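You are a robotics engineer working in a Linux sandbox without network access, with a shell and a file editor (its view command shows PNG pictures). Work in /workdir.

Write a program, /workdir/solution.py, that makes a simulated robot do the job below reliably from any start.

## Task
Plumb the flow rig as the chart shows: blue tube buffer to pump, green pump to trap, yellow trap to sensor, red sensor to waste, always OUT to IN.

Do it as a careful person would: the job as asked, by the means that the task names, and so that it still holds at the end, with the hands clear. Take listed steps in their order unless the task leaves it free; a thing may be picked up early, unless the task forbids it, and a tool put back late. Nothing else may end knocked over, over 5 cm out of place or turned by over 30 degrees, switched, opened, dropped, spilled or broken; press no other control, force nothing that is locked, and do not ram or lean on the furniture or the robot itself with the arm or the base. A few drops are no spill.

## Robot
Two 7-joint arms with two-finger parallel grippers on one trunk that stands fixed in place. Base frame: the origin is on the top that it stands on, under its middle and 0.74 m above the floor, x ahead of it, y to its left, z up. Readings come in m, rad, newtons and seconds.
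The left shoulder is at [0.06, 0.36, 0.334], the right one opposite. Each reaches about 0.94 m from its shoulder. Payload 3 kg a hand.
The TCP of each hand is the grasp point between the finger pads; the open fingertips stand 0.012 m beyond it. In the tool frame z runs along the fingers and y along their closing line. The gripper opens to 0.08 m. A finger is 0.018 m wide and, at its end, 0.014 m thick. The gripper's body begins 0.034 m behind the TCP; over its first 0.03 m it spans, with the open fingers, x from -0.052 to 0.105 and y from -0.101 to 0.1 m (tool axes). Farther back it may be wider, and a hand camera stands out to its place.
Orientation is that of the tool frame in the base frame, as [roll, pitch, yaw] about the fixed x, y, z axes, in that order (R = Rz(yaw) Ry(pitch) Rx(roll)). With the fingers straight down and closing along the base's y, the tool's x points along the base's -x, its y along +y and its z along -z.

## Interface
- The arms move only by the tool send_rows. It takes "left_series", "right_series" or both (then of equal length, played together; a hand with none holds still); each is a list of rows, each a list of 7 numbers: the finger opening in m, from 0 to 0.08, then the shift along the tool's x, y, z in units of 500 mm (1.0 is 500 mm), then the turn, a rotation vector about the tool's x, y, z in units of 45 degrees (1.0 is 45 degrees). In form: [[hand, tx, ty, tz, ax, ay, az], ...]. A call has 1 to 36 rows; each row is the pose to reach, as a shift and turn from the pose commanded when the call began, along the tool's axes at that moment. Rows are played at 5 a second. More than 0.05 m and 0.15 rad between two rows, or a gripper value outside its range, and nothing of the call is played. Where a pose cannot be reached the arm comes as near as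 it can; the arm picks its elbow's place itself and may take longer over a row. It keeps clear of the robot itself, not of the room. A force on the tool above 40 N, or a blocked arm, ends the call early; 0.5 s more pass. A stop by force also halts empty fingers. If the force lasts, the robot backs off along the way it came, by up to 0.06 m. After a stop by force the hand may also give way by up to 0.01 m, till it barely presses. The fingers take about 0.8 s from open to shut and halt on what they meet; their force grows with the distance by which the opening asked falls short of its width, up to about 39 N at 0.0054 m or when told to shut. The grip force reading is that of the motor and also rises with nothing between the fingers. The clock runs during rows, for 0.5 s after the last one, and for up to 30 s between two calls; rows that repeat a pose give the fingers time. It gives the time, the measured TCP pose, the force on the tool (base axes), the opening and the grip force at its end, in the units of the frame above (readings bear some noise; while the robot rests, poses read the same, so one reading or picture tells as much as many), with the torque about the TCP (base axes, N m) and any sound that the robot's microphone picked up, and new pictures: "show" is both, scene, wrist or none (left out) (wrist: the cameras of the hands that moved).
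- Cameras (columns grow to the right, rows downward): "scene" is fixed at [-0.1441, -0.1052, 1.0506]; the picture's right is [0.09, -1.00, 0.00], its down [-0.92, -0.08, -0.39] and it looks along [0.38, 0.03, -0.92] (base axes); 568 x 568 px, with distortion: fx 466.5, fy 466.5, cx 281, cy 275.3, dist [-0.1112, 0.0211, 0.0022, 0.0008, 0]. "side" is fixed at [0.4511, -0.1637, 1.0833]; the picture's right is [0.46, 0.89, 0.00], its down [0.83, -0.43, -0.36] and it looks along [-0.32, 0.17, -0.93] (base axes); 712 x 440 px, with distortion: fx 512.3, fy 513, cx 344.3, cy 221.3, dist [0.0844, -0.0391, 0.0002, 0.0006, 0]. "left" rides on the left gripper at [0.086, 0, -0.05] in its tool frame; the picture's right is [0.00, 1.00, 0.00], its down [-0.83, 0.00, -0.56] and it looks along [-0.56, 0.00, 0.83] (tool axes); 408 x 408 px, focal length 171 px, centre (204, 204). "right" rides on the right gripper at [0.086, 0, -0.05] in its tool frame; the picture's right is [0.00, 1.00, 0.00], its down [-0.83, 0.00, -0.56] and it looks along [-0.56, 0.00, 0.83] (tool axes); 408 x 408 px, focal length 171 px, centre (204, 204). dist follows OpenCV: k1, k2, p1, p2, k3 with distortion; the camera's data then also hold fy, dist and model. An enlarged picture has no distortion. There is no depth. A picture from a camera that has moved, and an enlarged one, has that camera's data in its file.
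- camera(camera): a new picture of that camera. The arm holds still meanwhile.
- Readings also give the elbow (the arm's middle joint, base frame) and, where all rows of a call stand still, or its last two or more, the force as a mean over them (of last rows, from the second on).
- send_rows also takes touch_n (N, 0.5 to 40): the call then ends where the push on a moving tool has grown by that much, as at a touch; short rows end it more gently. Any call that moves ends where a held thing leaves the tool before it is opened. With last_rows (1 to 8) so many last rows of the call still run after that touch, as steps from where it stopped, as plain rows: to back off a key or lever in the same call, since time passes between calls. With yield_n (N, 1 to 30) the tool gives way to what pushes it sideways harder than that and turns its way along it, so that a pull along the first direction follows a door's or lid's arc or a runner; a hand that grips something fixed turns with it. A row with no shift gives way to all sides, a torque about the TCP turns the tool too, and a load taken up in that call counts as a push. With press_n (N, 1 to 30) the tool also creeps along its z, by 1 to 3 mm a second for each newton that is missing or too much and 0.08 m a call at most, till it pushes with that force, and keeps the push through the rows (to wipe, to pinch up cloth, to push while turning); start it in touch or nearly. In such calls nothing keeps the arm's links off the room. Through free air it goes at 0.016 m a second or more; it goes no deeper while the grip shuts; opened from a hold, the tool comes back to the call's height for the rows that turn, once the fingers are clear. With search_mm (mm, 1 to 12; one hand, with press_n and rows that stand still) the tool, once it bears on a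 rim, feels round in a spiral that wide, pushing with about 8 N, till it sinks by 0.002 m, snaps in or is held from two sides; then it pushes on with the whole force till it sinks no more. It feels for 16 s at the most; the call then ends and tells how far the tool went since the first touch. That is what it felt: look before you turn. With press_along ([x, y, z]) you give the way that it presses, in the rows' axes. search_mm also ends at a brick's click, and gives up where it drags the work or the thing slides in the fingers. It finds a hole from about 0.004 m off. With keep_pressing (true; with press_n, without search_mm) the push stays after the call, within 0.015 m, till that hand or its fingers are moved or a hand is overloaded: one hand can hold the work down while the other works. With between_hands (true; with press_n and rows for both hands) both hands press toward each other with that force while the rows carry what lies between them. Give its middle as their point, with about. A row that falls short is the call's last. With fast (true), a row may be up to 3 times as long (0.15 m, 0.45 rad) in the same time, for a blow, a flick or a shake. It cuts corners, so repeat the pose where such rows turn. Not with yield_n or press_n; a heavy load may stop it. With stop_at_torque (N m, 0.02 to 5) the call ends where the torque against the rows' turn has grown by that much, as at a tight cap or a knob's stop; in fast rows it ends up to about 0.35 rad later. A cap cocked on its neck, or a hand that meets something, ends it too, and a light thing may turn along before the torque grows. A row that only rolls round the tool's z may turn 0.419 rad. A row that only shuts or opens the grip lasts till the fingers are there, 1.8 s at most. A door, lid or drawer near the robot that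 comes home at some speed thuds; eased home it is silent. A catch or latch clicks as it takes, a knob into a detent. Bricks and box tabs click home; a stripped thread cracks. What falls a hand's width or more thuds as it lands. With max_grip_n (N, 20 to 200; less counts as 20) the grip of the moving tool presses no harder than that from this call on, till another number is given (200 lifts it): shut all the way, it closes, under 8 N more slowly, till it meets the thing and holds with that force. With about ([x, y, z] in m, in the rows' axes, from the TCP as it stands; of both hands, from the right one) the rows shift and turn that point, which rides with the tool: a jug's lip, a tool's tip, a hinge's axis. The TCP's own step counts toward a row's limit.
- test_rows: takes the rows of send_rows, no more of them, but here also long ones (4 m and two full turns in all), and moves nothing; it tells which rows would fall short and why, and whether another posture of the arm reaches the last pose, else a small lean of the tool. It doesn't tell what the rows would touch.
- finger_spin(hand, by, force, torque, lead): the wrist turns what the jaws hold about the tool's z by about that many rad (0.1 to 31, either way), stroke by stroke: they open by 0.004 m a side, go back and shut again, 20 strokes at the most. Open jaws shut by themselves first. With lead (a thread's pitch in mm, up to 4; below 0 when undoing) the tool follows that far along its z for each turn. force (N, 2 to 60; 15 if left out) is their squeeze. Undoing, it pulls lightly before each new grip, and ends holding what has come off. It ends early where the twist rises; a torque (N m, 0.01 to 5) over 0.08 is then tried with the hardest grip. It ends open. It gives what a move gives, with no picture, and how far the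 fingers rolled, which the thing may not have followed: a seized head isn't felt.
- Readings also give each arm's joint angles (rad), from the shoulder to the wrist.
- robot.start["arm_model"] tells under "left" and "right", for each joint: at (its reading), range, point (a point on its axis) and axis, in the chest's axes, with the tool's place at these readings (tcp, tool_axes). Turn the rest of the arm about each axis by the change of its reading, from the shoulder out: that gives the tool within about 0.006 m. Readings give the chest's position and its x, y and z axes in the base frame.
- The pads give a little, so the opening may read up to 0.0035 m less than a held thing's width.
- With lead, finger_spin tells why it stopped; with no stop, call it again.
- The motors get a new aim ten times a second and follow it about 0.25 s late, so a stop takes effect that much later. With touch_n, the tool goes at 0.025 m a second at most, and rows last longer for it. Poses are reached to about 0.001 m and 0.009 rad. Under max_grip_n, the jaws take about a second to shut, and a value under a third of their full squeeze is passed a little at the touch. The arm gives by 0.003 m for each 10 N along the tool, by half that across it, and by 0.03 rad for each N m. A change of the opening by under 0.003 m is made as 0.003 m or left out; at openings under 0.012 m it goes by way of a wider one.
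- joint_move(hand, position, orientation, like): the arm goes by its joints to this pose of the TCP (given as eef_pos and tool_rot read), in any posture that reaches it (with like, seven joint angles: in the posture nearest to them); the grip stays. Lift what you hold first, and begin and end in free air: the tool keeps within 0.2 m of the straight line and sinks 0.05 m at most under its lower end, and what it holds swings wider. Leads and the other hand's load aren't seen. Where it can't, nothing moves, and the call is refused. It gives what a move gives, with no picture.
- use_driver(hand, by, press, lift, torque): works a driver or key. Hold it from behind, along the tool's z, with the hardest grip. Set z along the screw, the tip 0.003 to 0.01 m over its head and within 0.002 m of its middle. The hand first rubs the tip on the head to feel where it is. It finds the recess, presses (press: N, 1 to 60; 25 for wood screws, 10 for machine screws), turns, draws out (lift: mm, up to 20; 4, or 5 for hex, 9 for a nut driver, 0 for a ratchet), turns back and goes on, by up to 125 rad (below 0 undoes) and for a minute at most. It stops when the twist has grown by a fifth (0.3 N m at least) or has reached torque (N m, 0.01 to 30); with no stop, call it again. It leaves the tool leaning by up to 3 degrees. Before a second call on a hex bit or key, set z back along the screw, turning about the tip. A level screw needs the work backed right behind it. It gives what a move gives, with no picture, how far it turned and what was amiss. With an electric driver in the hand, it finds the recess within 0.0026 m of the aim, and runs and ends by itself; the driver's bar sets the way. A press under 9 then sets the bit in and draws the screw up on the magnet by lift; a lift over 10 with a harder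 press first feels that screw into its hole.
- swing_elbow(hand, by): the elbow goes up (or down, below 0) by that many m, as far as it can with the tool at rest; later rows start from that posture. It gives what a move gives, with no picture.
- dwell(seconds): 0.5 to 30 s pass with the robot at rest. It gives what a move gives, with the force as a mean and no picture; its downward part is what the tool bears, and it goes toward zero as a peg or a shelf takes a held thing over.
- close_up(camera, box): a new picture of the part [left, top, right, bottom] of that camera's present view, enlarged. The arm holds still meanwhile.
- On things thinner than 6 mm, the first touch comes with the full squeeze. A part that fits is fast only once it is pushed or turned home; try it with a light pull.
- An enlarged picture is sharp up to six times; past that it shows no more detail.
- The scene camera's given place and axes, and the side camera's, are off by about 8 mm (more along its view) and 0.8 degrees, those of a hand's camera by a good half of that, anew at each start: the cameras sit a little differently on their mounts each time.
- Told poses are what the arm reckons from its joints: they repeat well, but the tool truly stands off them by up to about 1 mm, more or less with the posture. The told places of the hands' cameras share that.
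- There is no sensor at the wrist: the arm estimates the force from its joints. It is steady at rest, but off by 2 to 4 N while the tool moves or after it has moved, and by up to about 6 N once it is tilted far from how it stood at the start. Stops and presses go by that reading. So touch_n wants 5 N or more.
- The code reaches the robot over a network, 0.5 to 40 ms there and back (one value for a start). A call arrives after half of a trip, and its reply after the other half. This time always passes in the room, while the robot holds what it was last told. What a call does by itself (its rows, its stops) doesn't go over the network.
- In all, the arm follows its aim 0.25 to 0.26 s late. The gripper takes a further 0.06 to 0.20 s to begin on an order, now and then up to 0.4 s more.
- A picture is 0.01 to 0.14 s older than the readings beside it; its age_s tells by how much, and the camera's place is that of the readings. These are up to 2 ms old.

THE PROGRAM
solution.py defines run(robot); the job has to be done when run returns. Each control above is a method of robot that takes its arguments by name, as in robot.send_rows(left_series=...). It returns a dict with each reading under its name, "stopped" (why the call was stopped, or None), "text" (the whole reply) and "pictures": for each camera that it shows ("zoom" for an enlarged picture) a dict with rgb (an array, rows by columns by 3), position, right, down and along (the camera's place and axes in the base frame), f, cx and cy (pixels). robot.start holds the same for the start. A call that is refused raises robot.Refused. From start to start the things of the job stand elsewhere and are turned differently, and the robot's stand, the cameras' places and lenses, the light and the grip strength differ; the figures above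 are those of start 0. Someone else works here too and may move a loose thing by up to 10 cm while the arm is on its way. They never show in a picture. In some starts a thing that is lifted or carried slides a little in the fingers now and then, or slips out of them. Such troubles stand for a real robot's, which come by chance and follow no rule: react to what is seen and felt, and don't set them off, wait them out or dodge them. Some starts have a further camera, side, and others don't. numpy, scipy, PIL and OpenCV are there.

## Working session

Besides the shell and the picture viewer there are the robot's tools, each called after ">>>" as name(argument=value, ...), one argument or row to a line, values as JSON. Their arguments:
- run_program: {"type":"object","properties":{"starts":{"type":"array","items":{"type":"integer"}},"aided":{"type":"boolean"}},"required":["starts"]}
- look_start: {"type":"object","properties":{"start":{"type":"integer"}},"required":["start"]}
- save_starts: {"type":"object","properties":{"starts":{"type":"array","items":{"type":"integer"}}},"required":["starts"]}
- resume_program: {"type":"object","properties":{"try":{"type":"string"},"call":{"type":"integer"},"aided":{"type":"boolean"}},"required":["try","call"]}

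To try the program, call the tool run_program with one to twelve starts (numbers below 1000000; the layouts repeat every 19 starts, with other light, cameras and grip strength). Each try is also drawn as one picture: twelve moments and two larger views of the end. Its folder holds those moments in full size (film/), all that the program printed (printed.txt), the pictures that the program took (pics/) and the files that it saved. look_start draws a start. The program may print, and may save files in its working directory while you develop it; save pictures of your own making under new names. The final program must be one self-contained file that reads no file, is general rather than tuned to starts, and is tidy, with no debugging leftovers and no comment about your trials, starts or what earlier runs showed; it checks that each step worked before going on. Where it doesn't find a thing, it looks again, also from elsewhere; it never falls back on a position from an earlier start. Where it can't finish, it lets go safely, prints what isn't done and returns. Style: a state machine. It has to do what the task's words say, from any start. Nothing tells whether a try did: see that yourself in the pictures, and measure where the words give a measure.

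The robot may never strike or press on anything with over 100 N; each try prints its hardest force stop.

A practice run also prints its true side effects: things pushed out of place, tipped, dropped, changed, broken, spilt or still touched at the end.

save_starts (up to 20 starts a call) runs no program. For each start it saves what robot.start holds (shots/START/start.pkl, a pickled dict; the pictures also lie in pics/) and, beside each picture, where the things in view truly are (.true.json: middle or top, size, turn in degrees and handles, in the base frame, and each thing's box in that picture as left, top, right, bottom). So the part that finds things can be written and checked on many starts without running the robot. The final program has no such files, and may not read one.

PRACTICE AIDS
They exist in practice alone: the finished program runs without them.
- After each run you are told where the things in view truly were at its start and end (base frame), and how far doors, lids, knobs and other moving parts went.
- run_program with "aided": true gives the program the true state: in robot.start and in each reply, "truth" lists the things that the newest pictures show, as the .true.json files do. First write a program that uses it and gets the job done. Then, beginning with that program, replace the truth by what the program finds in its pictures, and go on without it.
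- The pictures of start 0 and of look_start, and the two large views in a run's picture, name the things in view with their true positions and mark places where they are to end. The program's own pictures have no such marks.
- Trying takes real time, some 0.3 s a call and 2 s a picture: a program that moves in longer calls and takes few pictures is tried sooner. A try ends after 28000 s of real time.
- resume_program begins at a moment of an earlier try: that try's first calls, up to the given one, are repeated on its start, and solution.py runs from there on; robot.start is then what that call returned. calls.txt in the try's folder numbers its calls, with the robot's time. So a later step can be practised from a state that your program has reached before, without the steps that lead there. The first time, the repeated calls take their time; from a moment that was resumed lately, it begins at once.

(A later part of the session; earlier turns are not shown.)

```bash
cd /workdir && cat src/a_model.py src/b_see.py
```

```text
"""Plumb the flow rig: join each module's OUT to the next one's IN with the tube of its colour.

The program is a state machine (class Plumber). Each hand's camera is first calibrated on the
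rig's ports. The last two tubes are then stowed in the sidings, the free table to either side of
the rig, so that they won't lie under the loops of the first two. Then, tube by tube, each
connector is looked for, measured from three sides, gripped by its collar (after being laid out
afresh if it lies badly), carried to its port and pressed in until it snaps.
Lengths are in metres and angles in degrees, in the base frame unless a comment says otherwise.
"""
import contextlib
import itertools
from dataclasses import dataclass, field, replace

import cv2
import numpy as np
from scipy.optimize import least_squares
from scipy.spatial.transform import Rotation

# The job: the colour of each tube, the module whose OUT it leaves and the one whose IN it enters.
JOB = (("blue", "BUFFER", "PUMP"), ("green", "PUMP", "TRAP"),
       ("yellow", "TRAP", "SENSOR"), ("red", "SENSOR", "WASTE"))

# The build of the rig. Its frame: x into the panel, y along it to the left, z up from the table.
MODULES = ("BUFFER", "TRAP", "PUMP", "SENSOR", "WASTE")
MODULE_PITCH, MODULE_WIDTH, MODULE_DEPTH, MODULE_HEIGHT = 0.112, 0.096, 0.095, 0.085
MODULE_TOPS = {"BUFFER": (0.031, 0.19), "TRAP": (0.0185, 0.14), "PUMP": (0.031, 0.11),
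               "SENSOR": (0.036, 0.098), "WASTE": (0.031, 0.19)}  # radius and height
PORT_OFFSETS = {"IN": 0.026, "OUT": -0.026}  # a module's only port is in its middle
PORT_HEIGHT, PORT_HOLE, PORT_RING = 0.047, 0.0034, 0.0082
BAND_HEIGHT = 0.0745
WALLS = np.array([0.355, 0.63])  # behind the rig and to its left

# A connector along its axis, from its middle: (rear, front, radius) of each part.
COLLAR, RELIEF, NOSE = (-0.013, 0.011, 0.0065), (-0.021, -0.013, 0.0035), (0.011, 0.021, 0.003)
TUBE_RADIUS, TUBE_LENGTH = 0.0023, 0.36

# Paints after white balance: hue, its tolerance, and the saturations of "none" and "all".
PAINTS = {"blue": (226, 14, 0.20, 0.48), "green": (132, 30, 0.12, 0.32),
          "yellow": (49, 21, 0.30, 0.58), "red": (0, 20, 0.26, 0.54)}

# The sidings: the middle of the left one, and the corner at which it begins.
SIDING_MIDDLE, SIDING_CORNER = (0.44, 0.46), (0.29, 0.31)

UP = np.array([0.0, 0.0, 1.0])
CIRCLE = np.array([[np.cos(turn), np.sin(turn)] for turn in np.radians(np.arange(0, 360, 12))])


def unit(vector):
    return vector / np.linalg.norm(vector, axis=-1, keepdims=True)


def wrap(angle):
    return (angle + 180.0) % 360.0 - 180.0


def grid(*ranges):
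    """All combinations of the values in the ranges, along a new last axis."""
    return np.stack(np.meshgrid(*ranges, indexing="ij"), axis=-1)


def attitude(yaw=0.0, pitch=0.0, roll=0.0):
    """The axes (as columns) of a thing that points along +x, turned left, nose up and rolled."""
    return Rotation.from_euler("ZYX", [yaw, -pitch, roll], degrees=True).as_matrix()


def tool_axes(yaw=0.0, tilt=0.0, roll=0.0):
    """Fingers down and the camera behind them; a positive tilt points the fingers forward."""
    return attitude(yaw, tilt, roll) @ np.diag([-1.0, 1.0, -1.0])


def in_siding(points):
    return (points[..., 0] > SIDING_CORNER[0]) & (np.abs(points[..., 1]) > SIDING_CORNER[1])


def heading_of(direction):
    return np.degrees(np.arctan2(direction[1], direction[0]))


def pitch_of(direction):
    return np.degrees(np.arcsin(np.clip(direction[2], -1.0, 1.0)))


@dataclass(frozen=True)
class Port:
    """A port of the rig and the colour that belongs in it."""
    colour: str
    module: str
    kind: str

    def __str__(self):
        return f"{self.colour} tube in {self.module} {self.kind}"

    @property
    def partner(self):
        """The port for the tube's other end."""
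        return next(port for port in PORTS if port.colour == self.colour and port != self)


PORTS = [Port(colour, module, kind) for colour, source, sink in JOB
         for module, kind in ((source, "OUT"), (sink, "IN"))]


@dataclass
class Pose:
    position: np.ndarray
    axes: np.ndarray

    def __matmul__(self, other):
        return Pose(self.place(other.position), self.axes @ other.axes)

    def place(self, points):
        return self.position + np.asarray(points) @ self.axes.T

    def inverse(self):
        return Pose(-self.position @ self.axes, self.axes.T)

    def shifted(self, shift):
        return Pose(self.position + shift, self.axes)

    def drawn_back(self, distance):
        return self.shifted(-distance * self.axes[:, 2])

    def at_height(self, z):
        return self.shifted((z - self.position[2]) * UP)

    def is_near(self, other, distance, turn):
        return (np.linalg.norm(self.position - other.position) < distance
                and np.abs(self.axes - other.axes).max() < np.radians(turn))

    def towards(self, goal, step, turn=0.12):
        """Poses on the straight way to the goal, at most step (m) and turn (rad) apart."""
        shift = goal.position - self.position
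        twist = Rotation.from_matrix(self.axes.T @ goal.axes).as_rotvec()
        count = int(max(np.linalg.norm(shift) / step, np.linalg.norm(twist) / turn)) + 1
        return [Pose(self.position + part * shift,
                     self.axes @ Rotation.from_rotvec(part * twist).as_matrix())
                for part in np.arange(1, count + 1) / count]


@dataclass
class Connector:
    centre: np.ndarray
    axis: np.ndarray  # from the tube to the nose
    quality: float = 1.0

    def at(self, along):
        return self.centre + np.multiply.outer(along, self.axis)

    def rims(self, rear, front, radius):
        """Points round the two ends of a cylinder on the connector's axis."""
        side = unit(np.cross(self.axis, UP + [1e-3, 0.0, 0.0]))
        ring = CIRCLE @ np.array([side, np.cross(self.axis, side)])
        return (self.at([rear, front])[:, None] + radius * ring).reshape(-1, 3)


class Rig:
    """Where the rig stands: the middle of its panel's foot, and its turn."""

    def __init__(self, x, y, z, yaw):
        self.pose = np.array([x, y, z, yaw])
        self.origin, self.yaw, self.axes = self.pose[:3], yaw, attitude(yaw)
        self.inward = self.axes[:, 0]

    def to_base(self, points):
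        return self.origin + np.asarray(points) @ self.axes.T

    def to_rig(self, points):
        return (np.asarray(points) - self.origin) @ self.axes

    @staticmethod
    def module_y(module):
        return MODULE_PITCH * ((len(MODULES) - 1) / 2 - MODULES.index(module))

    @classmethod
    def port_y(cls, port):
        paired = sum(other.module == port.module for other in PORTS) > 1
        return cls.module_y(port.module) + paired * PORT_OFFSETS[port.kind]

    def mouth(self, port):
        return self.to_base([0.0, self.port_y(port), PORT_HEIGHT])

    def outward(self, port):
        """The way along the panel from the port's partner to the port."""
        return np.sign(self.port_y(port) - self.port_y(port.partner)) * self.axes[:, 1]

    def seat(self, port):
        """A connector that is home in this port."""
        return Connector(self.mouth(port) - COLLAR[1] * self.inward, self.inward)

    def siding(self, side):
        """The middle of the siding on that side."""
        return np.array([SIDING_MIDDLE[0], self.origin[1] + side * SIDING_MIDDLE[1], 0.0])

    def clearance(self, points, plugged):
        """The least distance of the points from the rig, the plugged connectors and the walls."""
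        half = self.module_y(MODULES[0]) + MODULE_PITCH / 2
        reach = (COLLAR[1] - RELIEF[0]) / 2
        # Upright blocks: middle x and y, half length and width, a radius round that, and height.
        blocks = [(MODULE_DEPTH / 2, 0.0, MODULE_DEPTH / 2, half, 0.0, MODULE_HEIGHT)]
        blocks += [(0.046, self.module_y(module), 0.0, 0.0, radius, height)
                   for module, (radius, height) in MODULE_TOPS.items()]
        blocks += [(-reach, self.port_y(port), reach, COLLAR[2], 0.0, PORT_HEIGHT + COLLAR[2])
                   for port in plugged]
        blocks, local = np.array(blocks), self.to_rig(points)[:, None]
        beside = np.maximum(np.abs(local[..., :2] - blocks[:, :2]) - blocks[:, 2:4], 0.0)
        beside = np.maximum(np.linalg.norm(beside, axis=-1) - blocks[:, 4], 0.0)
        apart = np.hypot(beside, np.maximum(local[..., 2] - blocks[:, 5], 0.0))
        return float(min(apart.min(), (WALLS - local[..., :2]).min()))


# ---------------------------------------------------------------------------------------------
# Seeing
# ---------------------------------------------------------------------------------------------

class View:
    """A picture of a hand's camera, with that camera's place corrected for its mount."""

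    def __init__(self, picture, tool, mount, white):
        raw, white = np.asarray(picture["rgb"], np.float32) / 255.0, np.float32(white)
        self.rgb = np.minimum(raw / white, 1.0 / white.max())  # clipped channels stay equal
        self.grey = self.rgb.mean(axis=2)
        self.hsv = cv2.cvtColor(cv2.GaussianBlur(self.rgb, (0, 0), 0.7) + 0.01, cv2.COLOR_RGB2HSV)
        self.glare = (raw > 0.98).sum(axis=2, dtype=np.float32)  # it pales paints and shifts hues
        self.paints = {colour: self.paint(*spec) for colour, spec in PAINTS.items()}
        self.hidden = np.zeros_like(self.grey)
        self.focal = picture["f"]
        self.middle = np.array([picture["cx"], picture["cy"]]) - 0.5
        self.tool = tool
        self.told_origin = np.array(picture["position"])
        self.told_axes = np.array([picture["right"], picture["down"], picture["along"]])
        self.remount(mount)

    def remount(self, mount):
        """mount: the camera's shift and turn (rad) from its told place, in the tool's axes."""
        self.origin = self.told_origin + self.tool @ mount[:3]
        self.axes = self.told_axes @ Rotation.from_rotvec(self.tool @ mount[3:]).as_matrix().T

    def paint(self, hue, tolerance, none, full):
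        leeway = tolerance + 10.0 * self.glare - np.abs(wrap(self.hsv[..., 0] - hue))
        strength = (self.hsv[..., 1] * (1.0 + 0.25 * self.glare) - none) / (full - none)
        return np.clip(leeway / 5.0 + 0.5, 0, 1) * np.clip(strength, 0, 1)

    def hide(self, corners):
        """Disregard what lies behind or within the convex body with these corners."""
        pixels = np.clip(self.project(corners), -1e4, 1e4).astype(np.int32)
        cv2.fillConvexPoly(self.hidden, cv2.convexHull(pixels), 1.0)
        for paint in self.paints.values():
            paint[self.hidden > 0] = 0.0

    def covered(self, colour):
        """Where something else may hide a thing of this colour."""
        others = [paint for name, paint in self.paints.items() if name != colour]
        return np.max(others + [self.hidden], axis=0)

    def project(self, points):
        local = (points - self.origin) @ self.axes.T
        return self.middle + self.focal * local[..., :2] / np.maximum(local[..., 2:], 1e-3)

    def rays(self, pixels):
        flat = (pixels - self.middle) / self.focal
        return np.concatenate([flat, np.ones_like(flat[..., :1])], axis=-1) @ self.axes

    def pixel_size(self, points):
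        return (points - self.origin) @ self.axes[2] / self.focal

    def shows(self, point, margin=0):
        pixel = self.project(point)
        return bool(np.all(pixel > margin) and np.all(pixel < len(self.grey) - 1 - margin))

    def sample(self, image, points, outside=0.0):
        """The image's values where a two-dimensional array of points appears."""
        where = np.clip(self.project(points), -1e4, 1e4).astype(np.float32)
        return cv2.remap(image, where, None, cv2.INTER_LINEAR, borderValue=outside)


def white_of(picture):
    """The colour cast of a camera, from a picture that shows mostly grey and white things."""
    rgb = cv2.blur(np.asarray(picture["rgb"], np.float32), (5, 5)).reshape(-1, 3)
    rgb = rgb[(rgb.min(axis=1) > 30) & (rgb.max(axis=1) < 245)]
    return np.median(rgb / rgb.mean(axis=1, keepdims=True), axis=0) if len(rgb) else np.ones(3)


def find_rig(view):
    """The rig's rough place, by the light and dark pattern of its front; None if it isn't seen."""
    grey = cv2.GaussianBlur(view.grey, (0, 0), 1.0)
    middles = np.array([Rig.module_y(module) for module in MODULES])
    across = (middles[:, None] + MODULE_WIDTH * np.array([-0.42, 0.0, 0.42])).ravel()
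    ends = (middles[0] + MODULE_WIDTH / 2 + 0.012) * np.array([1, -1])
    groups = [(1.0, grid([0.0], across, [0.058])), (1.0, grid([0.007], across, [MODULE_HEIGHT])),
              (1.0, grid([0.0], middles, [0.02, 0.035])), (0.4, grid([0.0], across, [BAND_HEIGHT])),
              (0.3, grid([0.0], middles[1:] + MODULE_PITCH / 2, [0.04, 0.06, 0.08])),
              (0.5, grid([0.0], [Rig.port_y(port) for port in PORTS], [PORT_HEIGHT])),
              (0.6, grid([0.0], ends, [0.04, 0.06, 0.08])), (0.6, grid([-0.01], middles, [0.0]))]
    points = np.concatenate([group.reshape(-1, 3) for _, group in groups])
    light = np.concatenate([np.full(group.size // 3, value) for value, group in groups])
    light = unit(light - light.mean())
    places = grid(np.arange(0.18, 0.42, 0.003), np.arange(-0.18, 0.18, 0.004), [0.0])
    places = places.reshape(-1, 1, 3)
    best, found = 0.6, None
    for yaw in np.arange(-20.0, 20.1, 1.0):
        seen = view.sample(grey, places + points @ attitude(yaw).T, float(grey.mean()))
        seen -= seen.mean(axis=1, keepdims=True)
        score = seen @ light / (np.linalg.norm(seen, axis=1) + 0.02)
        if score.max() > best:
            best, found = score.max(), Rig(*places[score.argmax(), 0], yaw)
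    return found


def match_ports(view, rig, slack):
    """The pixels of the empty ports that the view shows within slack of their expected places."""
    step, half = 0.0004, 27
    radius = step * np.linalg.norm(grid(*[np.arange(-half, half + 1)] * 2), axis=-1)
    model = np.select([radius < PORT_HOLE, radius < PORT_RING], [0.2, 0.6], 1.0)
    model = cv2.GaussianBlur(model.astype(np.float32), (0, 0), 1.2)
    reach = int(slack / step)
    span = step * np.arange(-half - reach, half + reach + 1)
    patch = grid([0.0], span, span)[0] @ rig.axes.T
    scores = {port: cv2.matchTemplate(view.sample(view.grey, rig.mouth(port) + patch), model,
                                      cv2.TM_CCOEFF_NORMED)
              for port in PORTS if view.shows(rig.mouth(port))}
    matches = {}
    for port, score in scores.items():
        i, j = np.unravel_index(score.argmax(), score.shape)
        if score[i, j] < 0.85 or min(i, j) < 1 or max(i, j) >= 2 * reach:
            continue
        fine = [0.5 * (a - c) / min(a - 2 * b + c, -1e-9)
                for a, b, c in (score[i - 1:i + 2, j], score[i, j - 1:j + 2])]
        shift = step * (np.array([i, j]) + fine - reach)
        matches[port] = view.project(rig.mouth(port) + rig.axes[:, 1:] @ shift)
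    return matches


def calibrate(views, rig):
    """The camera's mount and the rig's place that best explain the ports in all the views.

    Returns None if too few ports are seen or if they don't agree."""
    state = np.r_[np.zeros(6), rig.pose]
    spread = np.array([0.005] * 3 + [0.008] * 3 + [0.05, 0.05, 0.0001, 10.0])
    expected = state.copy()

    def errors(guess):
        placed, parts = Rig(*guess[6:]), [0.2 * (guess - expected) / spread]
        for view, found in zip(views, matches):
            view.remount(guess[:6])
            for port, pixel in found.items():
                mouth = placed.mouth(port)
                parts.append((view.project(mouth) - pixel) * view.pixel_size(mouth) * 1000)
        return np.concatenate(parts)

    for slack in (0.024, 0.008, 0.003):
        matches = [match_ports(view, Rig(*state[6:]), slack) for view in views]
        if sum(len(found) >= 2 for found in matches) < 3:
            return None
        state = least_squares(errors, state, loss="soft_l1", f_scale=0.3, x_scale=spread).x
        miss = np.abs(errors(state)[len(state):])
    return (state[:6], Rig(*state[6:])) if np.median(miss) < 0.5 else None


def outline_distance(view, connector, pixels):
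    """How far the pixels lie outside the outline of the connector's coloured parts."""
    distances = []
    for part in (COLLAR, RELIEF, (RELIEF[0] - 0.008, RELIEF[0], TUBE_RADIUS)):
        rims = view.project(connector.rims(*part))
        hull = rims[cv2.convexHull(rims.astype(np.float32), returnPoints=False)[:, 0]]
        edges = np.roll(hull, -1, axis=0) - hull + 1e-9
        normals = unit(edges[:, ::-1] * [1, -1])
        distances.append((pixels @ normals.T - (hull * normals).sum(axis=1)).max(axis=1))
    return np.min(distances, axis=0)


def fit_connector(views, colour, guess, spread, rounds=2):
    """Move a guessed connector till its outline covers its colour in all the views.

    spread: how far it may be off along its axis, sideways, upward, in heading and in pitch."""
    frame = attitude(heading_of(guess.axis), pitch_of(guess.axis))
    spread, state = np.array([*spread, 0.0002]), np.zeros(6)  # the last one swells the outline
    views = [view for view in views if view.shows(guess.centre, 5)]

    def moved(change):
        change = change * spread
        return Connector(guess.centre + frame @ change[:3], frame @ attitude(*change[3:5])[:, 0])

    def cover(change, view, pixels):
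        outside = outline_distance(view, moved(change), pixels) * view.pixel_size(guess.centre)
        return 0.5 - 0.5 * np.tanh((outside - (change[5] - 0.5) * spread[5]) / 0.0006)

    def errors(change):
        return np.concatenate([change] + [0.3 * (cover(change, view, pixels) - seen) * weight
                                          for view, pixels, seen, weight in patches])

    if not views:
        return Connector(guess.centre, guess.axis, 0.0)
    for _ in range(rounds):
        patches, connector = [], moved(state)
        for view in views:
            size = view.pixel_size(guess.centre)
            pixels = view.project(connector.centre) + grid(
                *[np.arange(-0.026, 0.026, 0.0007) / size] * 2).reshape(-1, 2)
            keep = (outline_distance(view, connector, pixels) * size < 0.004) & np.all(
                (pixels > 0) & (pixels < len(view.grey) - 1), axis=1)
            where = pixels[None, keep].astype(np.float32)
            seen, other = (cv2.remap(image, where, None, cv2.INTER_LINEAR)[0]
                           for image in (view.paints[colour], view.covered(colour)))
            patches.append((view, pixels[keep], seen, 1.0 - other))
        state = least_squares(errors, state, max_nfev=12, ftol=1e-3, xtol=1e-3).x
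    connector, overlaps = moved(state), []
    for view, pixels, seen, weight in patches:
        model = cover(state, view, pixels)
        overlaps.append((np.minimum(model, seen) * weight).sum()
                        / max((np.maximum(model, seen) * weight).sum(), 1.0))
    connector.quality = float(np.mean(overlaps))
    return connector


def connector_stencil(heading, step):
    """Weights that favour a connector with that heading on a map of one colour."""
    span = step * np.arange(-int(0.028 / step), int(0.028 / step) + 1)
    along, side, _ = np.moveaxis(grid(span, span, [0.0])[:, :, 0] @ attitude(heading), -1, 0)
    side = np.abs(side)
    beside = (along > COLLAR[0] + 0.001) & (along < COLLAR[1] - 0.001)
    behind = (along > RELIEF[0] - 0.005) & (along < COLLAR[0] - 0.002)
    ahead = (along > COLLAR[1] + 0.002) & (along < COLLAR[1] + 0.007)
    parts = ((0.5, beside & (side < 0.003)), (0.4, beside & (side > 0.003) & (side < 0.0058)),
             (0.1, behind & (side < 0.002)), (-0.4, beside & (side > 0.0085) & (side < 0.011)),
             (-0.3, behind & (side > 0.0055) & (side < 0.009)), (-0.3, ahead & (side < 0.004)))
    return sum(weight * part / part.sum() for weight, part in parts).astype(np.float32)


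def spot_connectors(views, colour, rig, near, heights, least, reach=0.125):
    """Rough places of the connectors of one colour, the likeliest first.

    They are sought on a strip of the table about a place, before the rig or in a siding."""
    step = 0.0012
    xs = np.arange(-0.3, 0.0, step) + (rig.to_rig(near)[0] + 0.16) * in_siding(near)
    ys = rig.to_rig(near)[1] + np.arange(-reach, reach, step)
    headings = np.arange(0.0, 360.0, 15.0)
    stencils = [connector_stencil(heading, step) for heading in headings]
    others = [view.covered(colour) for view in views]
    best = np.zeros((len(xs), len(ys)), np.float32)
    best_height, best_heading = best.copy(), best.copy()
    for height in heights:
        points = rig.to_base(grid(xs, ys, [height])[:, :, 0])
        own = np.array([view.sample(view.paints[colour], points) for view in views])
        hidden = np.array([view.sample(other, points, 1.0) for view, other in zip(views, others)])
        solid = np.minimum((own + 0.8 * hidden).min(axis=0), own.max(axis=0) + 0.4 * hidden.min(0))
        if not solid.any():
            continue
        for heading, stencil in zip(headings, stencils):
            score = cv2.filter2D(solid, -1, stencil, borderType=cv2.BORDER_CONSTANT) - height
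            better = score > best
            best[better] = score[better]
            best_height[better], best_heading[better] = height, heading
    found = []
    while best.max() > least and len(found) < 5:
        i, j = np.unravel_index(best.argmax(), best.shape)
        found.append(Connector(rig.to_base([xs[i], ys[j], best_height[i, j]]),
                               attitude(rig.yaw + best_heading[i, j])[:, 0], float(best[i, j])))
        way = attitude(best_heading[i, j])[1::-1, 0] / step
        ends = [tuple(int(value) for value in [j, i] + along * way) for along in (-0.02, 0.006)]
        cv2.line(best, *ends, 0.0, int(0.018 / step))
    return found


def settled(connector):
    """The connector resting on the table, if it was measured to lie about that low."""
    axis = connector.axis if abs(pitch_of(connector.axis)) > 2.5 else connector.axis * [1, 1, 0]
    resting = Connector(connector.centre.copy(), unit(axis), connector.quality)
    resting.centre[2] -= resting.rims(*COLLAR)[:, 2].min()
    return resting if connector.centre[2] < resting.centre[2] + 0.0015 else connector


def measure_connectors(views, colour, rig, near):
    """The connectors of one colour near a place, measured in several views."""
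    heights = (0.0065, 0.011, 0.017, 0.024, 0.032, 0.040, PORT_HEIGHT)
    found = []
    for rough in spot_connectors(views, colour, rig, near, heights, 0.45):
        fits = [rough]
        for sign in (1, -1, -1):  # nose and tail are easily mistaken for each other
            guess = Connector(fits[-1].centre, sign * fits[-1].axis)
            fits.append(fit_connector(views, colour, guess, (0.005, 0.005, 0.005, 15, 15)))
        found.append(settled(max(fits[1:], key=lambda fit: fit.quality)))
    kept = []
    for fit in sorted(found, key=lambda fit: -fit.quality):
        sight = unit(fit.centre - views[0].origin)
        apart = [np.linalg.norm(np.cross(fit.centre - one.centre, sight)) for one in kept]
        if fit.quality > 0.65 and min(apart, default=1.0) > 0.011:
            kept.append(fit)
    return kept[:2]


def measure_held(view, colour, expected):
    """The pose of a connector between the fingers, seen from behind; None if it doesn't show.

    Slid and pitched versions of the expected pose are scored by the edges at its three rims."""
    smooth = cv2.GaussianBlur(view.rgb, (0, 0), 1.5)
    tint = cv2.cvtColor(np.float32([[[PAINTS[colour][0], 1, 1]]]), cv2.COLOR_HSV2RGB)[0, 0]
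    tint = unit(tint - tint.mean())
    rear, front, radius = COLLAR[0] + 0.001, COLLAR[1] - 0.0005, COLLAR[2] - 0.0002  # chamfered
    face, side = expected.place([rear, 0.0, 0.0]), expected.axes[:, 1]
    sight = unit(face - view.origin)
    slides = grid(np.linspace(-0.009, 0.009, 7), np.linspace(-0.0012, 0.0012, 7),
                  np.linspace(-0.01, 0.01, 51)).reshape(-1, 3)
    faces = face + slides @ np.array([sight, side, np.cross(sight, side)])
    best, found = 1.35, None
    for pitch in range(-40, 51, 2):
        axes = expected.axes @ attitude(0.0, pitch)
        outward = CIRCLE @ axes[:, 1:].T

        def edge(along, size):
            """The colours just inside a rim, and their step to those just outside."""
            middles = faces[:, None] + (along - rear) * axes[:, 0]
            inside, outside = (view.sample(smooth, middles + (size + offset) * outward)
                               for offset in (-0.0003, 0.0003))
            return inside, inside - outside

        inside, step = edge(rear, radius)
        score = np.tanh(np.linalg.norm(step, axis=2) / 0.06) * np.clip(inside @ tint / 0.08, 0, 1)
        step = edge(RELIEF[0] + 0.0007, RELIEF[2] - 0.0001)[1]
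        score += np.tanh(np.linalg.norm(step, axis=2) / 0.03)
        to_camera = unit(view.origin - face - (front - rear) * axes[:, 0] - radius * outward)
        in_sight = np.clip((to_camera * outward).sum(axis=1) / 0.08, 0, 1)
        score += 1.5 * in_sight * (np.tanh(edge(front, radius)[1] @ tint / 0.04) - 0.55)
        score = score.mean(axis=1) - 0.002 * abs(pitch) - 12.5 * np.abs(slides[:, 0])
        if score.max() > best:
            best, found = score.max(), Pose(faces[score.argmax()] - rear * axes[:, 0], axes)
    return found if found and stray_share(view, colour, found) < 0.08 else None


def stray_share(view, colour, pose):
    """How much of the thick coloured thing between the fingers lies outside a connector's pose."""
    size = view.pixel_size(pose.position)
    disc = cv2.getStructuringElement(cv2.MORPH_ELLIPSE, (int(0.0045 / size) * 2 + 1,) * 2)
    coloured = (view.paints[colour] > 0.4).astype(np.uint8)
    pixels = np.argwhere(cv2.morphologyEx(coloured, cv2.MORPH_OPEN, disc, borderValue=0))[::7, ::-1]
    pixels = pixels[np.abs(pixels[:, 0] - view.project(pose.position)[0]) * size < COLLAR[2]]
    outside = outline_distance(view, Connector(pose.position, pose.axes[:, 0]), pixels) * size
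    return np.count_nonzero(outside > 0.0012) / max(len(pixels), 1)


def nose_points(views, colour, rig, near):
    """Points (x, y, z, radius) on the white noses of the connectors of one colour near a place."""
    found = spot_connectors(views, colour, rig, near, (0.0065, 0.011), 0.6)
    points = [np.r_[point, NOSE[2]] for one in found for point in one.at([0.014, 0.018])]
    return np.reshape(points, (-1, 4))


def tube_points(views, colour, rig):
    """Points (x, y, z, radius) on the middle line of a tube, as the first view shows it."""
    ridges, gaps = [], []
    for view in views:
        depth = cv2.distanceTransform((view.paints[colour] > 0.5).astype(np.uint8), cv2.DIST_L2, 5)
        ridge = (depth > 1.5) & (depth > cv2.dilate(depth, np.ones((5, 5))) - 0.8)
        gap = cv2.distanceTransform((~ridge).astype(np.uint8), cv2.DIST_L2, 5)
        ridges.append((ridge, depth))
        gaps.append(np.where(view.covered(colour) > 0.5, np.minimum(gap, 2.5), gap))
    first, (ridge, depth) = views[0], ridges[0]
    rows, columns = np.nonzero(ridge)
    rays = first.rays(np.stack([columns, rows], axis=1).astype(float))
    down = rays[:, 2] < -0.2
    rays, widths = rays[down][:20000], depth[rows, columns][down][:20000]
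    if not len(rays):
        return np.zeros((0, 4))
    heights = np.arange(TUBE_RADIUS, 0.08, 0.001)
    points = first.origin + rays[:, None] * ((heights - first.origin[2]) / rays[:, 2:])[..., None]
    miss = sum(np.minimum(view.sample(gap, points, 3.5), 8.0)
               for view, gap in zip(views[1:], gaps[1:])) / max(len(views) - 1, 1)
    level = (miss + 25.0 * heights).argmin(axis=1)
    index = np.arange(len(level))
    points, miss = points[index, level], miss[index, level]
    radii = np.clip(widths * first.pixel_size(points), TUBE_RADIUS, COLLAR[2])
    off_the_rig = (rig.to_rig(points)[:, 0] < 0.0) | in_siding(points)
    cloud = np.c_[points, radii][(miss < 4.0) & off_the_rig]
    _, cell = np.unique(np.round(cloud[:, :2] / 0.002), axis=0, return_inverse=True)
    cell = cell.ravel()
    return np.array([np.median(cloud[cell == k], axis=0) for k in np.unique(cell)]).reshape(-1, 4)


def trace_tube(connector, cloud, length=0.19, step=0.007):
    """Follow a tube back from its connector, also across short stretches where it is hidden.

    Returns a list of (distance along the tube, point, way to the connector)."""
    cloud, flatten = cloud[cloud[:, 3] < 0.005, :3], np.array([1.0, 1.0, 0.4])  # heights are rough
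    points, distances = list(connector.at([COLLAR[0], RELIEF[0]])), [-COLLAR[0], -RELIEF[0]]
    while len(cloud) and distances[-1] < length:
        offsets = (cloud - points[-1]) * flatten
        spans = np.linalg.norm(offsets, axis=1) + 1e-9
        ahead = offsets @ unit((points[-1] - points[-2]) * flatten) / spans
        costs = np.where((spans > step) & (ahead > 0.2), spans * (4.0 - 3.0 * ahead), np.inf)
        if costs.min() > 0.08:
            break
        near = np.linalg.norm(offsets - offsets[costs.argmin()], axis=1) < 0.003
        points.append(np.median(cloud[near], axis=0))
        distances.append(distances[-1] + np.linalg.norm(points[-1] - points[-2]))
    return [(distance, point, unit(before - after)) for distance, before, point, after
            in zip(distances[2:], points[1:], points[2:], points[3:])]
```

```bash
cd /workdir && cat src/c_plan.py src/d_move.py
```

```text
# ---------------------------------------------------------------------------------------------
# Planning grips
# ---------------------------------------------------------------------------------------------

PLUG_SPOT = -0.007  # where along a connector it is held for plugging
MOST_LEAN = 36.0
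SHOULDER = np.array([0.06, 0.36, 0.334])  # the left one
HOVER = 0.04
PAD_HALF, PAD_TIP, PAD_THICKNESS = 0.009, 0.012, 0.014
EMPTY_WIDTH = 0.0015  # the most that the shut jaws read with nothing between them
STIFF_LENGTH = 0.06  # so much tube turns with the hand; the rest trails like a rope
WRIST_BACK = 0.21  # from the tool's point to the wrist
# Level shifts, forward and sideways, at which the fingers may come down beside a hanging tube.
SIDESTEPS = grid(0.008 * np.arange(-4, 5), 0.006 * np.arange(-5, 6), [0.0]).reshape(-1, 3)

# Points on the underside of the hand's body, its sensor box, its camera and the wrist (tool axes).
_ACROSS = np.linspace(-0.1, 0.1, 21)
_ROUND = np.array([attitude(yaw)[:, 0] for yaw in range(0, 360, 30)])
HAND_BODY = np.concatenate([points.reshape(-1, 3) for points in (
    grid([-0.019, 0.0, 0.019], _ACROSS, [-0.034]), grid([-0.03, 0.03], _ACROSS[::2], [-0.07]),
    grid([-0.052], [-0.016, 0.0, 0.016], [-0.049, -0.086]),
    grid([0.0975], [-0.02, 0.0, 0.02], [-0.055]), grid([0.074, 0.109], [-0.02, 0.02], [-0.07]),
    0.045 * _ROUND - 0.107 * UP, 0.055 * _ROUND - 0.16 * UP, 0.075 * _ROUND - WRIST_BACK * UP)])


def hand_points(pose, opening):
    sides = np.array([-1.0, 1.0])
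    faces = np.outer(sides, opening / 2 + np.array([0, PAD_THICKNESS])).ravel()
    tips = grid(PAD_HALF * sides, faces, [PAD_TIP, -0.005])
    roots = grid(0.011 * sides, sides * (opening / 2 + 0.026), [-0.03])
    return pose.place(np.concatenate([tips.reshape(-1, 3), roots.reshape(-1, 3), HAND_BODY]))


def lowest_height(axes):
    """The height of the tool's point at which the fingertips just clear the table."""
    return PAD_TIP * abs(axes[2, 2]) + PAD_HALF * abs(axes[2, 0]) + 0.0008


def trunk_gap(pose, side):
    """How much room the trunk leaves the wrist of the arm on that side, up to what is ample."""
    x, y, _ = pose.drawn_back(WRIST_BACK).position
    return min(x + 0.6 * max(abs(side * y + 0.03) - 0.05, 0.0), 0.15)


def about_shoulder(side, **turn):
    """The move that turns things about the shoulder on that side."""
    shoulder = Pose(SHOULDER * [1, side, 1], np.eye(3))
    return shoulder @ Pose(np.zeros(3), attitude(**turn)) @ shoulder.inverse()


def strain(pose, side):
    """The cost of a pose near the limits of the arm on that side; infinite well beyond them."""
    tilt = pitch_of(-pose.axes[:, 0])
    if in_siding(pose.position):  # the arm stands as before the rig, but a quarter turn further out
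        if side * pose.position[1] < 0.0 or tilt > 15.0:  # tilting swings the elbow to the wall
            return np.inf
        pose = about_shoulder(side, yaw=-90.0 * side) @ pose
    wrist, hand = (pose.drawn_back(back).position * [1, side, 1] for back in (WRIST_BACK, 0.11))
    yaw = side * heading_of(-pose.axes[:, 0])
    folded = 0.26 + 0.0005 * max(tilt, 0.0)
    leeway = min(np.linalg.norm((wrist - SHOULDER)[:2]) - folded,  # the elbow folds no further
                 np.linalg.norm((hand - SHOULDER * [1, -1, 1])[:2]) - 0.195,  # the other arm's foot
                 np.linalg.norm(hand[:2]) - 0.13,  # the trunk
                 wrist[0] + 0.4 * wrist[1] - 0.0018 * yaw - 0.02)  # the hand turns no further
    if leeway < -0.04:
        return np.inf
    return (60.0 * max(0.025 - leeway, 0.0) + 15.0 * (0.15 - trunk_gap(pose, side))
            + 0.015 * max(abs(yaw) - 35.0, 0.0))


def intrusion(points, radii, half_x, half_y, bottom):
    """How far balls at these points (tool axes) reach into a box that comes down to bottom."""
    x, y, z = np.moveaxis(points, -1, 0)
    inside = np.minimum.reduce([half_x - np.abs(x), half_y - np.abs(y), bottom - z]) + radii
    return inside.max(axis=-1, initial=0.0)


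@dataclass
class Grip:
    """A way to take hold of a connector, or of its tube at the distance -spot behind it."""
    port: Port
    connector: Connector
    spot: float
    point: np.ndarray
    pose: Pose
    opening: float
    held: Pose  # of the connector in the tool's frame, once the jaws have turned it into line
    cost: float = 0.0
    fit_to_plug: bool = False
    presses: int = 0
    sidestep: np.ndarray = field(default_factory=lambda: np.zeros(3))

    @property
    def crest(self):
        """The height at which the fingertips pass over what is to be gripped."""
        return self.point[2] + (COLLAR[2] if self.on_collar else RELIEF[2]) + 0.0015

    @property
    def way_in(self):
        """Poses that lead down at the sidestep, level to above the grip, and down to it."""
        rise = self.crest + lowest_height(self.pose.axes) - self.pose.position[2]
        near = self.pose.drawn_back(rise / -self.pose.axes[2, 2])
        slide = [near.shifted(self.sidestep), near] if self.sidestep.any() else []
        return [self.pose.drawn_back(HOVER).shifted(self.sidestep), *slide, self.pose]

    @property
    def on_collar(self):
        return self.spot > RELIEF[0]

    @property
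    def fit_to_hoist(self):
        return self.facing and self.spot > COLLAR[0]

    @property
    def trailing(self):
        """The length of tube that trails between the stiff piece in the hand and the connector."""
        return max(-self.spot - STIFF_LENGTH, 0.0)

    @property
    def facing(self):
        """Whether the nose points away from the camera, as it must for plugging."""
        return self.held.axes[0, 0] < 0

    @property
    def lean(self):
        """How far the fingers point toward the nose; that keeps the hand off the rig's bottles."""
        return pitch_of(self.held.axes[:, 0])

    @property
    def by_the_rim(self):
        """Whether the collar has slid so far forward that a push would pull it from the jaws."""
        return self.held.inverse().position[0] < COLLAR[0] - 0.003

    @property
    def widths(self):
        """The least and the most that the jaws read when they hold this and nothing else."""
        return 0.009 if self.on_collar else EMPTY_WIDTH, 0.0135 if self.spot > -0.03 else 0.0075


def make_grip(port, connector, spot, point, way, yaw, tilt, lift):
    """The grip at a point where connector or tube runs along way, the hand turned by yaw."""
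    axes = tool_axes(yaw, tilt)
    lowest = lowest_height(axes) + 0.0005 * (spot > RELIEF[0])
    pose = Pose(np.r_[point[:2], max(point[2] + lift, lowest)], axes)
    heading = yaw if abs(wrap(yaw - heading_of(way))) < 90 else yaw + 180
    lying = Pose(point, attitude(heading, pitch_of(way) if spot > RELIEF[0] else 0.0))
    skew = np.radians(wrap(heading - heading_of(way)))
    width = 2 * COLLAR[2] if spot > RELIEF[0] - PAD_HALF else 2 * RELIEF[2]
    opening = width / np.cos(skew) + 2 * PAD_HALF * abs(np.tan(skew)) + 0.008
    held = pose.inverse() @ lying.shifted(-spot * lying.axes[:, 0])
    return Grip(port, connector, spot, point, pose, opening, held, 1.4 * abs(skew))


def plan_way_in(grip, cloud, rig, plugged):
    """Choose the grip's sidestep. Returns the cost of the tubes that the hand meets on its way.

    A tube that hangs well above the connector is nudged aside by the fingers' outsides."""
    points, radii = grip.pose.inverse().place(cloud[:, :3]), cloud[:, 3]
    fingers = np.array([PAD_HALF + 0.001, grip.opening / 2 + PAD_THICKNESS + 0.001, PAD_TIP])
    body = max(intrusion(points, radii, 0.02, 0.1, -0.034),
               intrusion(points - [0.092, 0.0, 0.0], radii, 0.02, 0.02, -0.055))
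    lying = cloud[:, 2] < grip.crest + 0.005
    tips = intrusion(points[lying], radii[lying], *fingers)
    cost = 30 * min(body, 0.03) + 1500 * min(tips, 0.004)
    hanging = ~lying & (np.abs(points[:, :2]).max(axis=1) < 0.065)
    shifts = SIDESTEPS @ attitude(heading_of(-grip.pose.axes[:, 0])).T
    met = intrusion(points[hanging] - (shifts @ grip.pose.axes)[:, None], radii[hanging] + 0.001,
                    *fingers)
    nudges = np.linalg.norm(shifts, axis=1)
    price = 100 + 4000 * max(rig.to_rig(grip.point)[0] + 0.075, 0.0)  # dear where tubes begin
    costs = 1500 * np.minimum(met, 0.008) + (price + 6000 * nudges) * nudges
    for index in np.argsort(costs)[:12]:
        grip.sidestep = shifts[index]
        if all(rig.clearance(hand_points(pose, grip.opening), plugged) > 0.003
               for pose in grip.way_in[:-1]):
            return cost + costs[index]
    return np.inf


def room_at_port(grip, rig):
    """How far the hand stays off the rig when it pushes the connector home; 0 if it can't."""
    if not grip.facing or abs(grip.spot - PLUG_SPOT) > 0.004 or grip.lean > MOST_LEAN:
        return 0.0
    home = Pose(rig.seat(grip.port).centre, rig.axes) @ grip.held.inverse()
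    return rig.clearance(home.place(HAND_BODY), ())


def winding_risk(point, port, clouds, rig, plugged):
    """The tube that would be lost to detours if it were lifted here, inside other tubes' loops.

    It passes under such a loop, so it gets wound round it when it is carried out over it."""
    own, risk = [rig.port_y(end) for end in (port, port.partner)], 0.0
    for other in plugged:
        low, high = sorted(rig.port_y(end) for end in (other, other.partner))
        apart = max(low - max(own), min(own) - high)
        if other.kind == "IN" and other.partner in plugged and apart > 0.0:
            cloud = clouds[other.colour]
            abreast = cloud[np.abs(cloud[:, 1] - point[1]) < 0.01, 0]
            if abreast.min() < point[0] if len(abreast) else low < rig.to_rig(point)[1] < high:
                risk += apart
    return risk


def way_out(grip, hand, clouds):
    """The level shift that draws the front of a gripped connector from under the other tubes."""
    held = hand @ grip.held
    frame = Pose(held.position, attitude(heading_of(held.axes[:, 0])))
    others = [cloud[:, :3] for colour, cloud in clouds.items() if colour != grip.port.colour]
    along, side, height = frame.inverse().place(np.concatenate(others)).T
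    over = (along > grip.spot - PAD_HALF) & (np.abs(side) < 0.01) & (height > 0.004)
    free = NOSE[1] + 0.008
    return (along[over].min(initial=free) - free) * frame.axes[:, 0] * grip.on_collar


def grips_at(connector, spot, point, way, port, cloud, rig, plugged):
    """Every grip at one place that keeps the hand off the rig, with its cost."""
    manners = [(tilt, 0.007) for tilt in (-28.0, -15.0, 0.0, 13.0)]  # tilt and lift
    skews = (-45, -30, -15, 0, 15, 30, 45)
    if spot > RELIEF[0]:
        manners += [(tilt, 0.009) for tilt in (7.0, 18.0, 22.0, 26.0, 30.0)] + [(0.0, 0.0103)]
        skews = range(-40, 41, 10)
    for flip, skew, (tilt, lift) in itertools.product((0, 180), skews, manners):
        yaw = wrap(heading_of(way) + flip + skew)
        if abs(yaw) > 115:
            continue
        grip = make_grip(port, connector, spot, point, way, yaw, tilt, lift)
        room = rig.clearance(hand_points(grip.pose, grip.opening), plugged)
        if room < 0.003:
            continue
        spare = room_at_port(grip, rig) if lift < 0.01 else 0.0
        grip.fit_to_plug = spare > 0.004 and (spot == PLUG_SPOT or abs(skew) < 15)
        grip.cost += plan_way_in(grip, cloud, rig, plugged) + 0.06 * max(abs(skew) - 30, 0)
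        grip.cost += 100 * max(0.007 - room, 0) + 0.004 * abs(tilt - 13.0) + (lift > 0.01)
        grip.cost += 40 * abs(spot - PLUG_SPOT) if grip.on_collar else 2.0 - 15 * spot
        grip.cost += 12 * grip.trailing + 0.08 * max(grip.lean - 27.0, 0.0)
        grip.cost += 60 * max(0.0075 - spare, 0.0) * grip.fit_to_plug
        grip.cost += (1.5 if grip.trailing else 3.5) * (not grip.facing)
        yield grip


def possible_grips(connector, port, clouds, rig, plugged):
    """The grips on a connector and along the tube behind it."""
    own = clouds[port.colour]
    others = [cloud for colour, cloud in clouds.items() if colour != port.colour]
    spots = (0.017, 0.011, 0.005, -0.001, PLUG_SPOT, -0.0105, -0.016, -0.021)
    line = [(spot, connector.at(spot), connector.axis) for spot in spots]
    line += [(-distance, point, way) for distance, point, way in trace_tube(connector, own)]
    for spot, point, way in line:
        if spot < COLLAR[1]:
            near = np.array([place for along, place, _ in line if abs(along - spot) < 0.06])
            apart = np.linalg.norm((own[:, None, :3] - near) * [1, 1, 0.3], axis=2).min(axis=1)
            cloud = np.concatenate([own[apart > 0.007], *others])
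            yield from grips_at(connector, spot, point, way, port, cloud, rig, plugged)
# ---------------------------------------------------------------------------------------------
# Moving
# ---------------------------------------------------------------------------------------------

CAMERA_PLACE = np.array([0.086, 0.0, -0.05])
CAMERA_AXES = np.array([[0.0, 1.0, 0.0], [-0.827, 0.0, -0.563], [-0.563, 0.0, 0.827]])
CAMERA_FOCAL, CAMERA_SIZE = 171.0, 408
PARK_JOINTS = [0.95, -0.26, -1.25, 1.9, -0.25, 1.4, -0.3]  # the shoulder turned out of the way
TRAVEL_HEIGHTS = (0.076, 0.11, 0.14, 0.18, 0.22)


class Setback(Exception):
    """A step didn't work; the message says how."""


class Arm:
    """One arm with its hand and camera. side is +1 for the left arm and -1 for the right."""

    def __init__(self, robot, readings, name, side):
        self.robot, self.readings, self.name, self.side = robot, readings, name, side
        self.opening = min(readings[name + "_width"], 0.08)
        self.mount, self.white, self.rig = np.zeros(6), None, None
        self.park_pose = self.mirrored(0.54, 0.42, 0.55)
        self.heard, self.heard_pop = "", False
        self.trail, self.pull = [], np.zeros(3)  # poses passed; the force of the last catch

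    @property
    def pose(self):
        turn = Rotation.from_euler("xyz", self.readings[self.name + "_tool_rot"])
        return Pose(np.array(self.readings[self.name + "_eef_pos"]), turn.as_matrix())

    @property
    def width(self):
        return self.readings[self.name + "_width"]

    @property
    def beside(self):
        """Whether the hand is over its siding."""
        return bool(in_siding(self.pose.position))

    @property
    def outward(self):
        """The level direction from the shoulder to the hand."""
        return unit((self.pose.position - SHOULDER * [1, self.side, 1]) * [1, 1, 0])

    @property
    def twisted(self):
        """Whether upper arm or forearm has crept round so far that it may run out of travel."""
        joints = self.readings[self.name + "_joint angles"]
        return abs(joints[2]) > 0.6 or abs(joints[4]) > 1.5

    def mirrored(self, x, y, z, tilt=0.0, yaw=0.0):
        """The pose that is to this arm what the given one is to the left arm."""
        return Pose(np.array([x, y * self.side, z]), tool_axes(yaw * self.side, tilt))

    def ready_pose(self, beside):
        return self.mirrored(*(SIDING_MIDDLE if beside else (0.25, -0.02)), 0.29)

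    def note(self, reply):
        self.readings.update(reply)
        self.heard = str(reply.get("heard", ""))
        self.heard_pop |= "pop" in self.heard
        return reply

    def series(self, poses):
        back, rows = self.pose.inverse(), []
        for pose in poses:
            local = back @ pose
            turn = Rotation.from_matrix(local.axes).as_rotvec() / (np.pi / 4)
            among_tubes = self.opening == 0.08 and pose.position[2] < 0.1  # don't spread there
            opening = min(self.width, 0.08) if among_tubes else self.opening
            rows.append([float(value) for value in (opening, *local.position / 0.5, *turn)])
        return {self.name + "_series": rows}

    def send(self, poses, **options):
        reply = self.note(self.robot.send_rows(**self.series(poses), **options))
        self.trail += poses if self.miss(poses[-1]) < 0.01 else [self.pose]
        return reply

    def path(self, goals, step):
        return [pose for start, goal in zip((self.pose, *goals), goals)
                for pose in start.towards(goal, step)]

    def move(self, *goals, step=0.04):
        """Go through free air from goal to goal and come to rest at the last."""
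        poses = self.path(goals, step) + [goals[-1]] * 2
        for first in range(0, len(poses), 36):
            stopped = self.send(poses[first:first + 36])["stopped"]
            if stopped:
                raise Setback(stopped)

    def is_pulled(self, limit):
        self.pull = np.array(self.readings[self.name + "_contact_force"])
        return np.linalg.norm(self.pull) > limit

    def haul(self, goals, limit, retreat):
        """Draw a tube slowly from goal to goal, and tell whether it came along.

        If it catches, the hand goes back the way it came, by retreat (m) at most."""
        poses, passed = self.path(goals, 0.02), [self.pose]
        if self.is_pulled(limit + 3.0):
            return False
        while poses:
            stopped = self.send(poses[:36], touch_n=limit)["stopped"]
            count = np.argmin([self.miss(pose) for pose in poses[:36]]) + 1 if stopped else 36
            passed += poses[:count]
            if stopped and "as much as was asked" not in stopped:
                raise Setback(stopped)
            if self.is_pulled(limit - 1.5 if stopped else limit + 3.0):
                self.move(*passed[-2::-1][:round(retreat / 0.02)], step=0.02)
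                return False
            poses = self.path(poses[count:], 0.025)
        self.move(goals[-1])
        return True

    def retrace(self, height):
        """Go back the way the hand came, leaving out its dips, till it is that high."""
        poses = [pose for pose in reversed(self.trail) if pose.position[2] > 0.07]
        lower = list(itertools.takewhile(lambda pose: pose.position[2] < height, poses))
        if len(lower) < len(poses):
            self.set_opening(0.02)
            self.move(*poses[:len(lower) + 1])

    def raise_whole(self, height):
        """Turn the whole arm about its shoulder, till the hand is that high; the wrist rests."""
        x, y, _ = self.outward
        poses = [about_shoulder(self.side, pitch=turn * x, roll=turn * y) @ self.pose
                 for turn in range(0, 60, 4)]
        self.move(*[pose for pose in poses if pose.position[2] < height])

    def miss(self, goal):
        """How far the fingertips and the hand are from where they should be."""
        probes = np.array([[0.0, 0.0, 0.0], [0.0, 0.1, -0.03], [0.1, 0.0, -0.05]])
        return np.linalg.norm(self.pose.place(probes) - goal.place(probes), axis=1).max()

    def feel_to(self, *goals):
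        """Go slowly from goal to goal, ending at a touch. Returns how far short the hand is."""
        poses = self.path(goals, max(0.005, self.miss(goals[-1]) / 30)) + [goals[-1]]
        self.send(poses[:36], touch_n=7.0)
        return np.linalg.norm(self.pose.position - goals[-1].position)

    def push(self, poses, direction, force=30, **options):
        """Go through the poses while pushing firmly that way, and tell whether something snapped.

        The push is then eased off, or the arm's next move would begin with a lunge."""
        along = (direction @ self.pose.axes).tolist()
        self.send(poses, press_n=force, press_along=along, **options)
        snapped = "snap" in self.heard
        self.send([self.pose] * 3, press_n=4, press_along=along)
        return snapped or "snap" in self.heard

    def set_opening(self, opening):
        self.opening = opening
        self.send([self.pose] * 2)

    def can_reach(self, *poses):
        return "fall short" not in self.robot.test_rows(**self.series(poses))["text"]

    def swing_to(self, pose, joints=None):
        """Go by the joints to a high pose, in a posture like the given one or with the elbow up."""
        x, y, _ = pose.drawn_back(WRIST_BACK).position * [1, self.side, 1] - SHOULDER
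        bearing, yaw = float(np.arctan2(-y, x)), np.radians(heading_of(-pose.axes[:, 0]))
        joints = joints or [bearing, -0.3, 0.0, 2.5, 0.0, 0.95, bearing + self.side * float(yaw)]
        turn, self.trail = Rotation.from_matrix(pose.axes).as_euler("xyz"), []
        reply = self.note(self.robot.joint_move(hand=self.name, position=pose.position.tolist(),
                                                orientation=turn.tolist(), like=joints))
        if reply["stopped"] or self.miss(pose) > 0.02:
            raise Setback(reply["stopped"] or f"the {self.name} arm fell short")

    def look(self, points=None):
        """A picture from this hand's camera, enlarged about the points if any are given."""
        if points is None:
            picture = self.note(self.robot.camera(camera=self.name))["pictures"][self.name]
        else:
            local = self.pose.inverse().place(points) - CAMERA_PLACE - self.mount[:3]
            local = local @ CAMERA_AXES.T
            pixels = CAMERA_SIZE / 2 + CAMERA_FOCAL * local[:, :2] / np.maximum(local[:, 2:], 0.02)
            pixels = np.clip(pixels, 0, CAMERA_SIZE)
            half = max(np.ptp(pixels, axis=0).max(), CAMERA_SIZE / 6) / 2
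            middle = np.clip((pixels.min(0) + pixels.max(0)) / 2, half, CAMERA_SIZE - half)
            box = [int(value) for value in (*(middle - half), *(middle + half))]
            picture = self.note(self.robot.close_up(camera=self.name, box=box))["pictures"]["zoom"]
        if self.white is None:
            self.white = white_of(picture)
        return View(picture, self.pose.axes, self.mount, self.white)


def around(point, reach, height=0.0):
    """The corners of a box about a point."""
    return point + grid([-reach, reach], [-reach, reach], [-height, height]).reshape(-1, 3)
```

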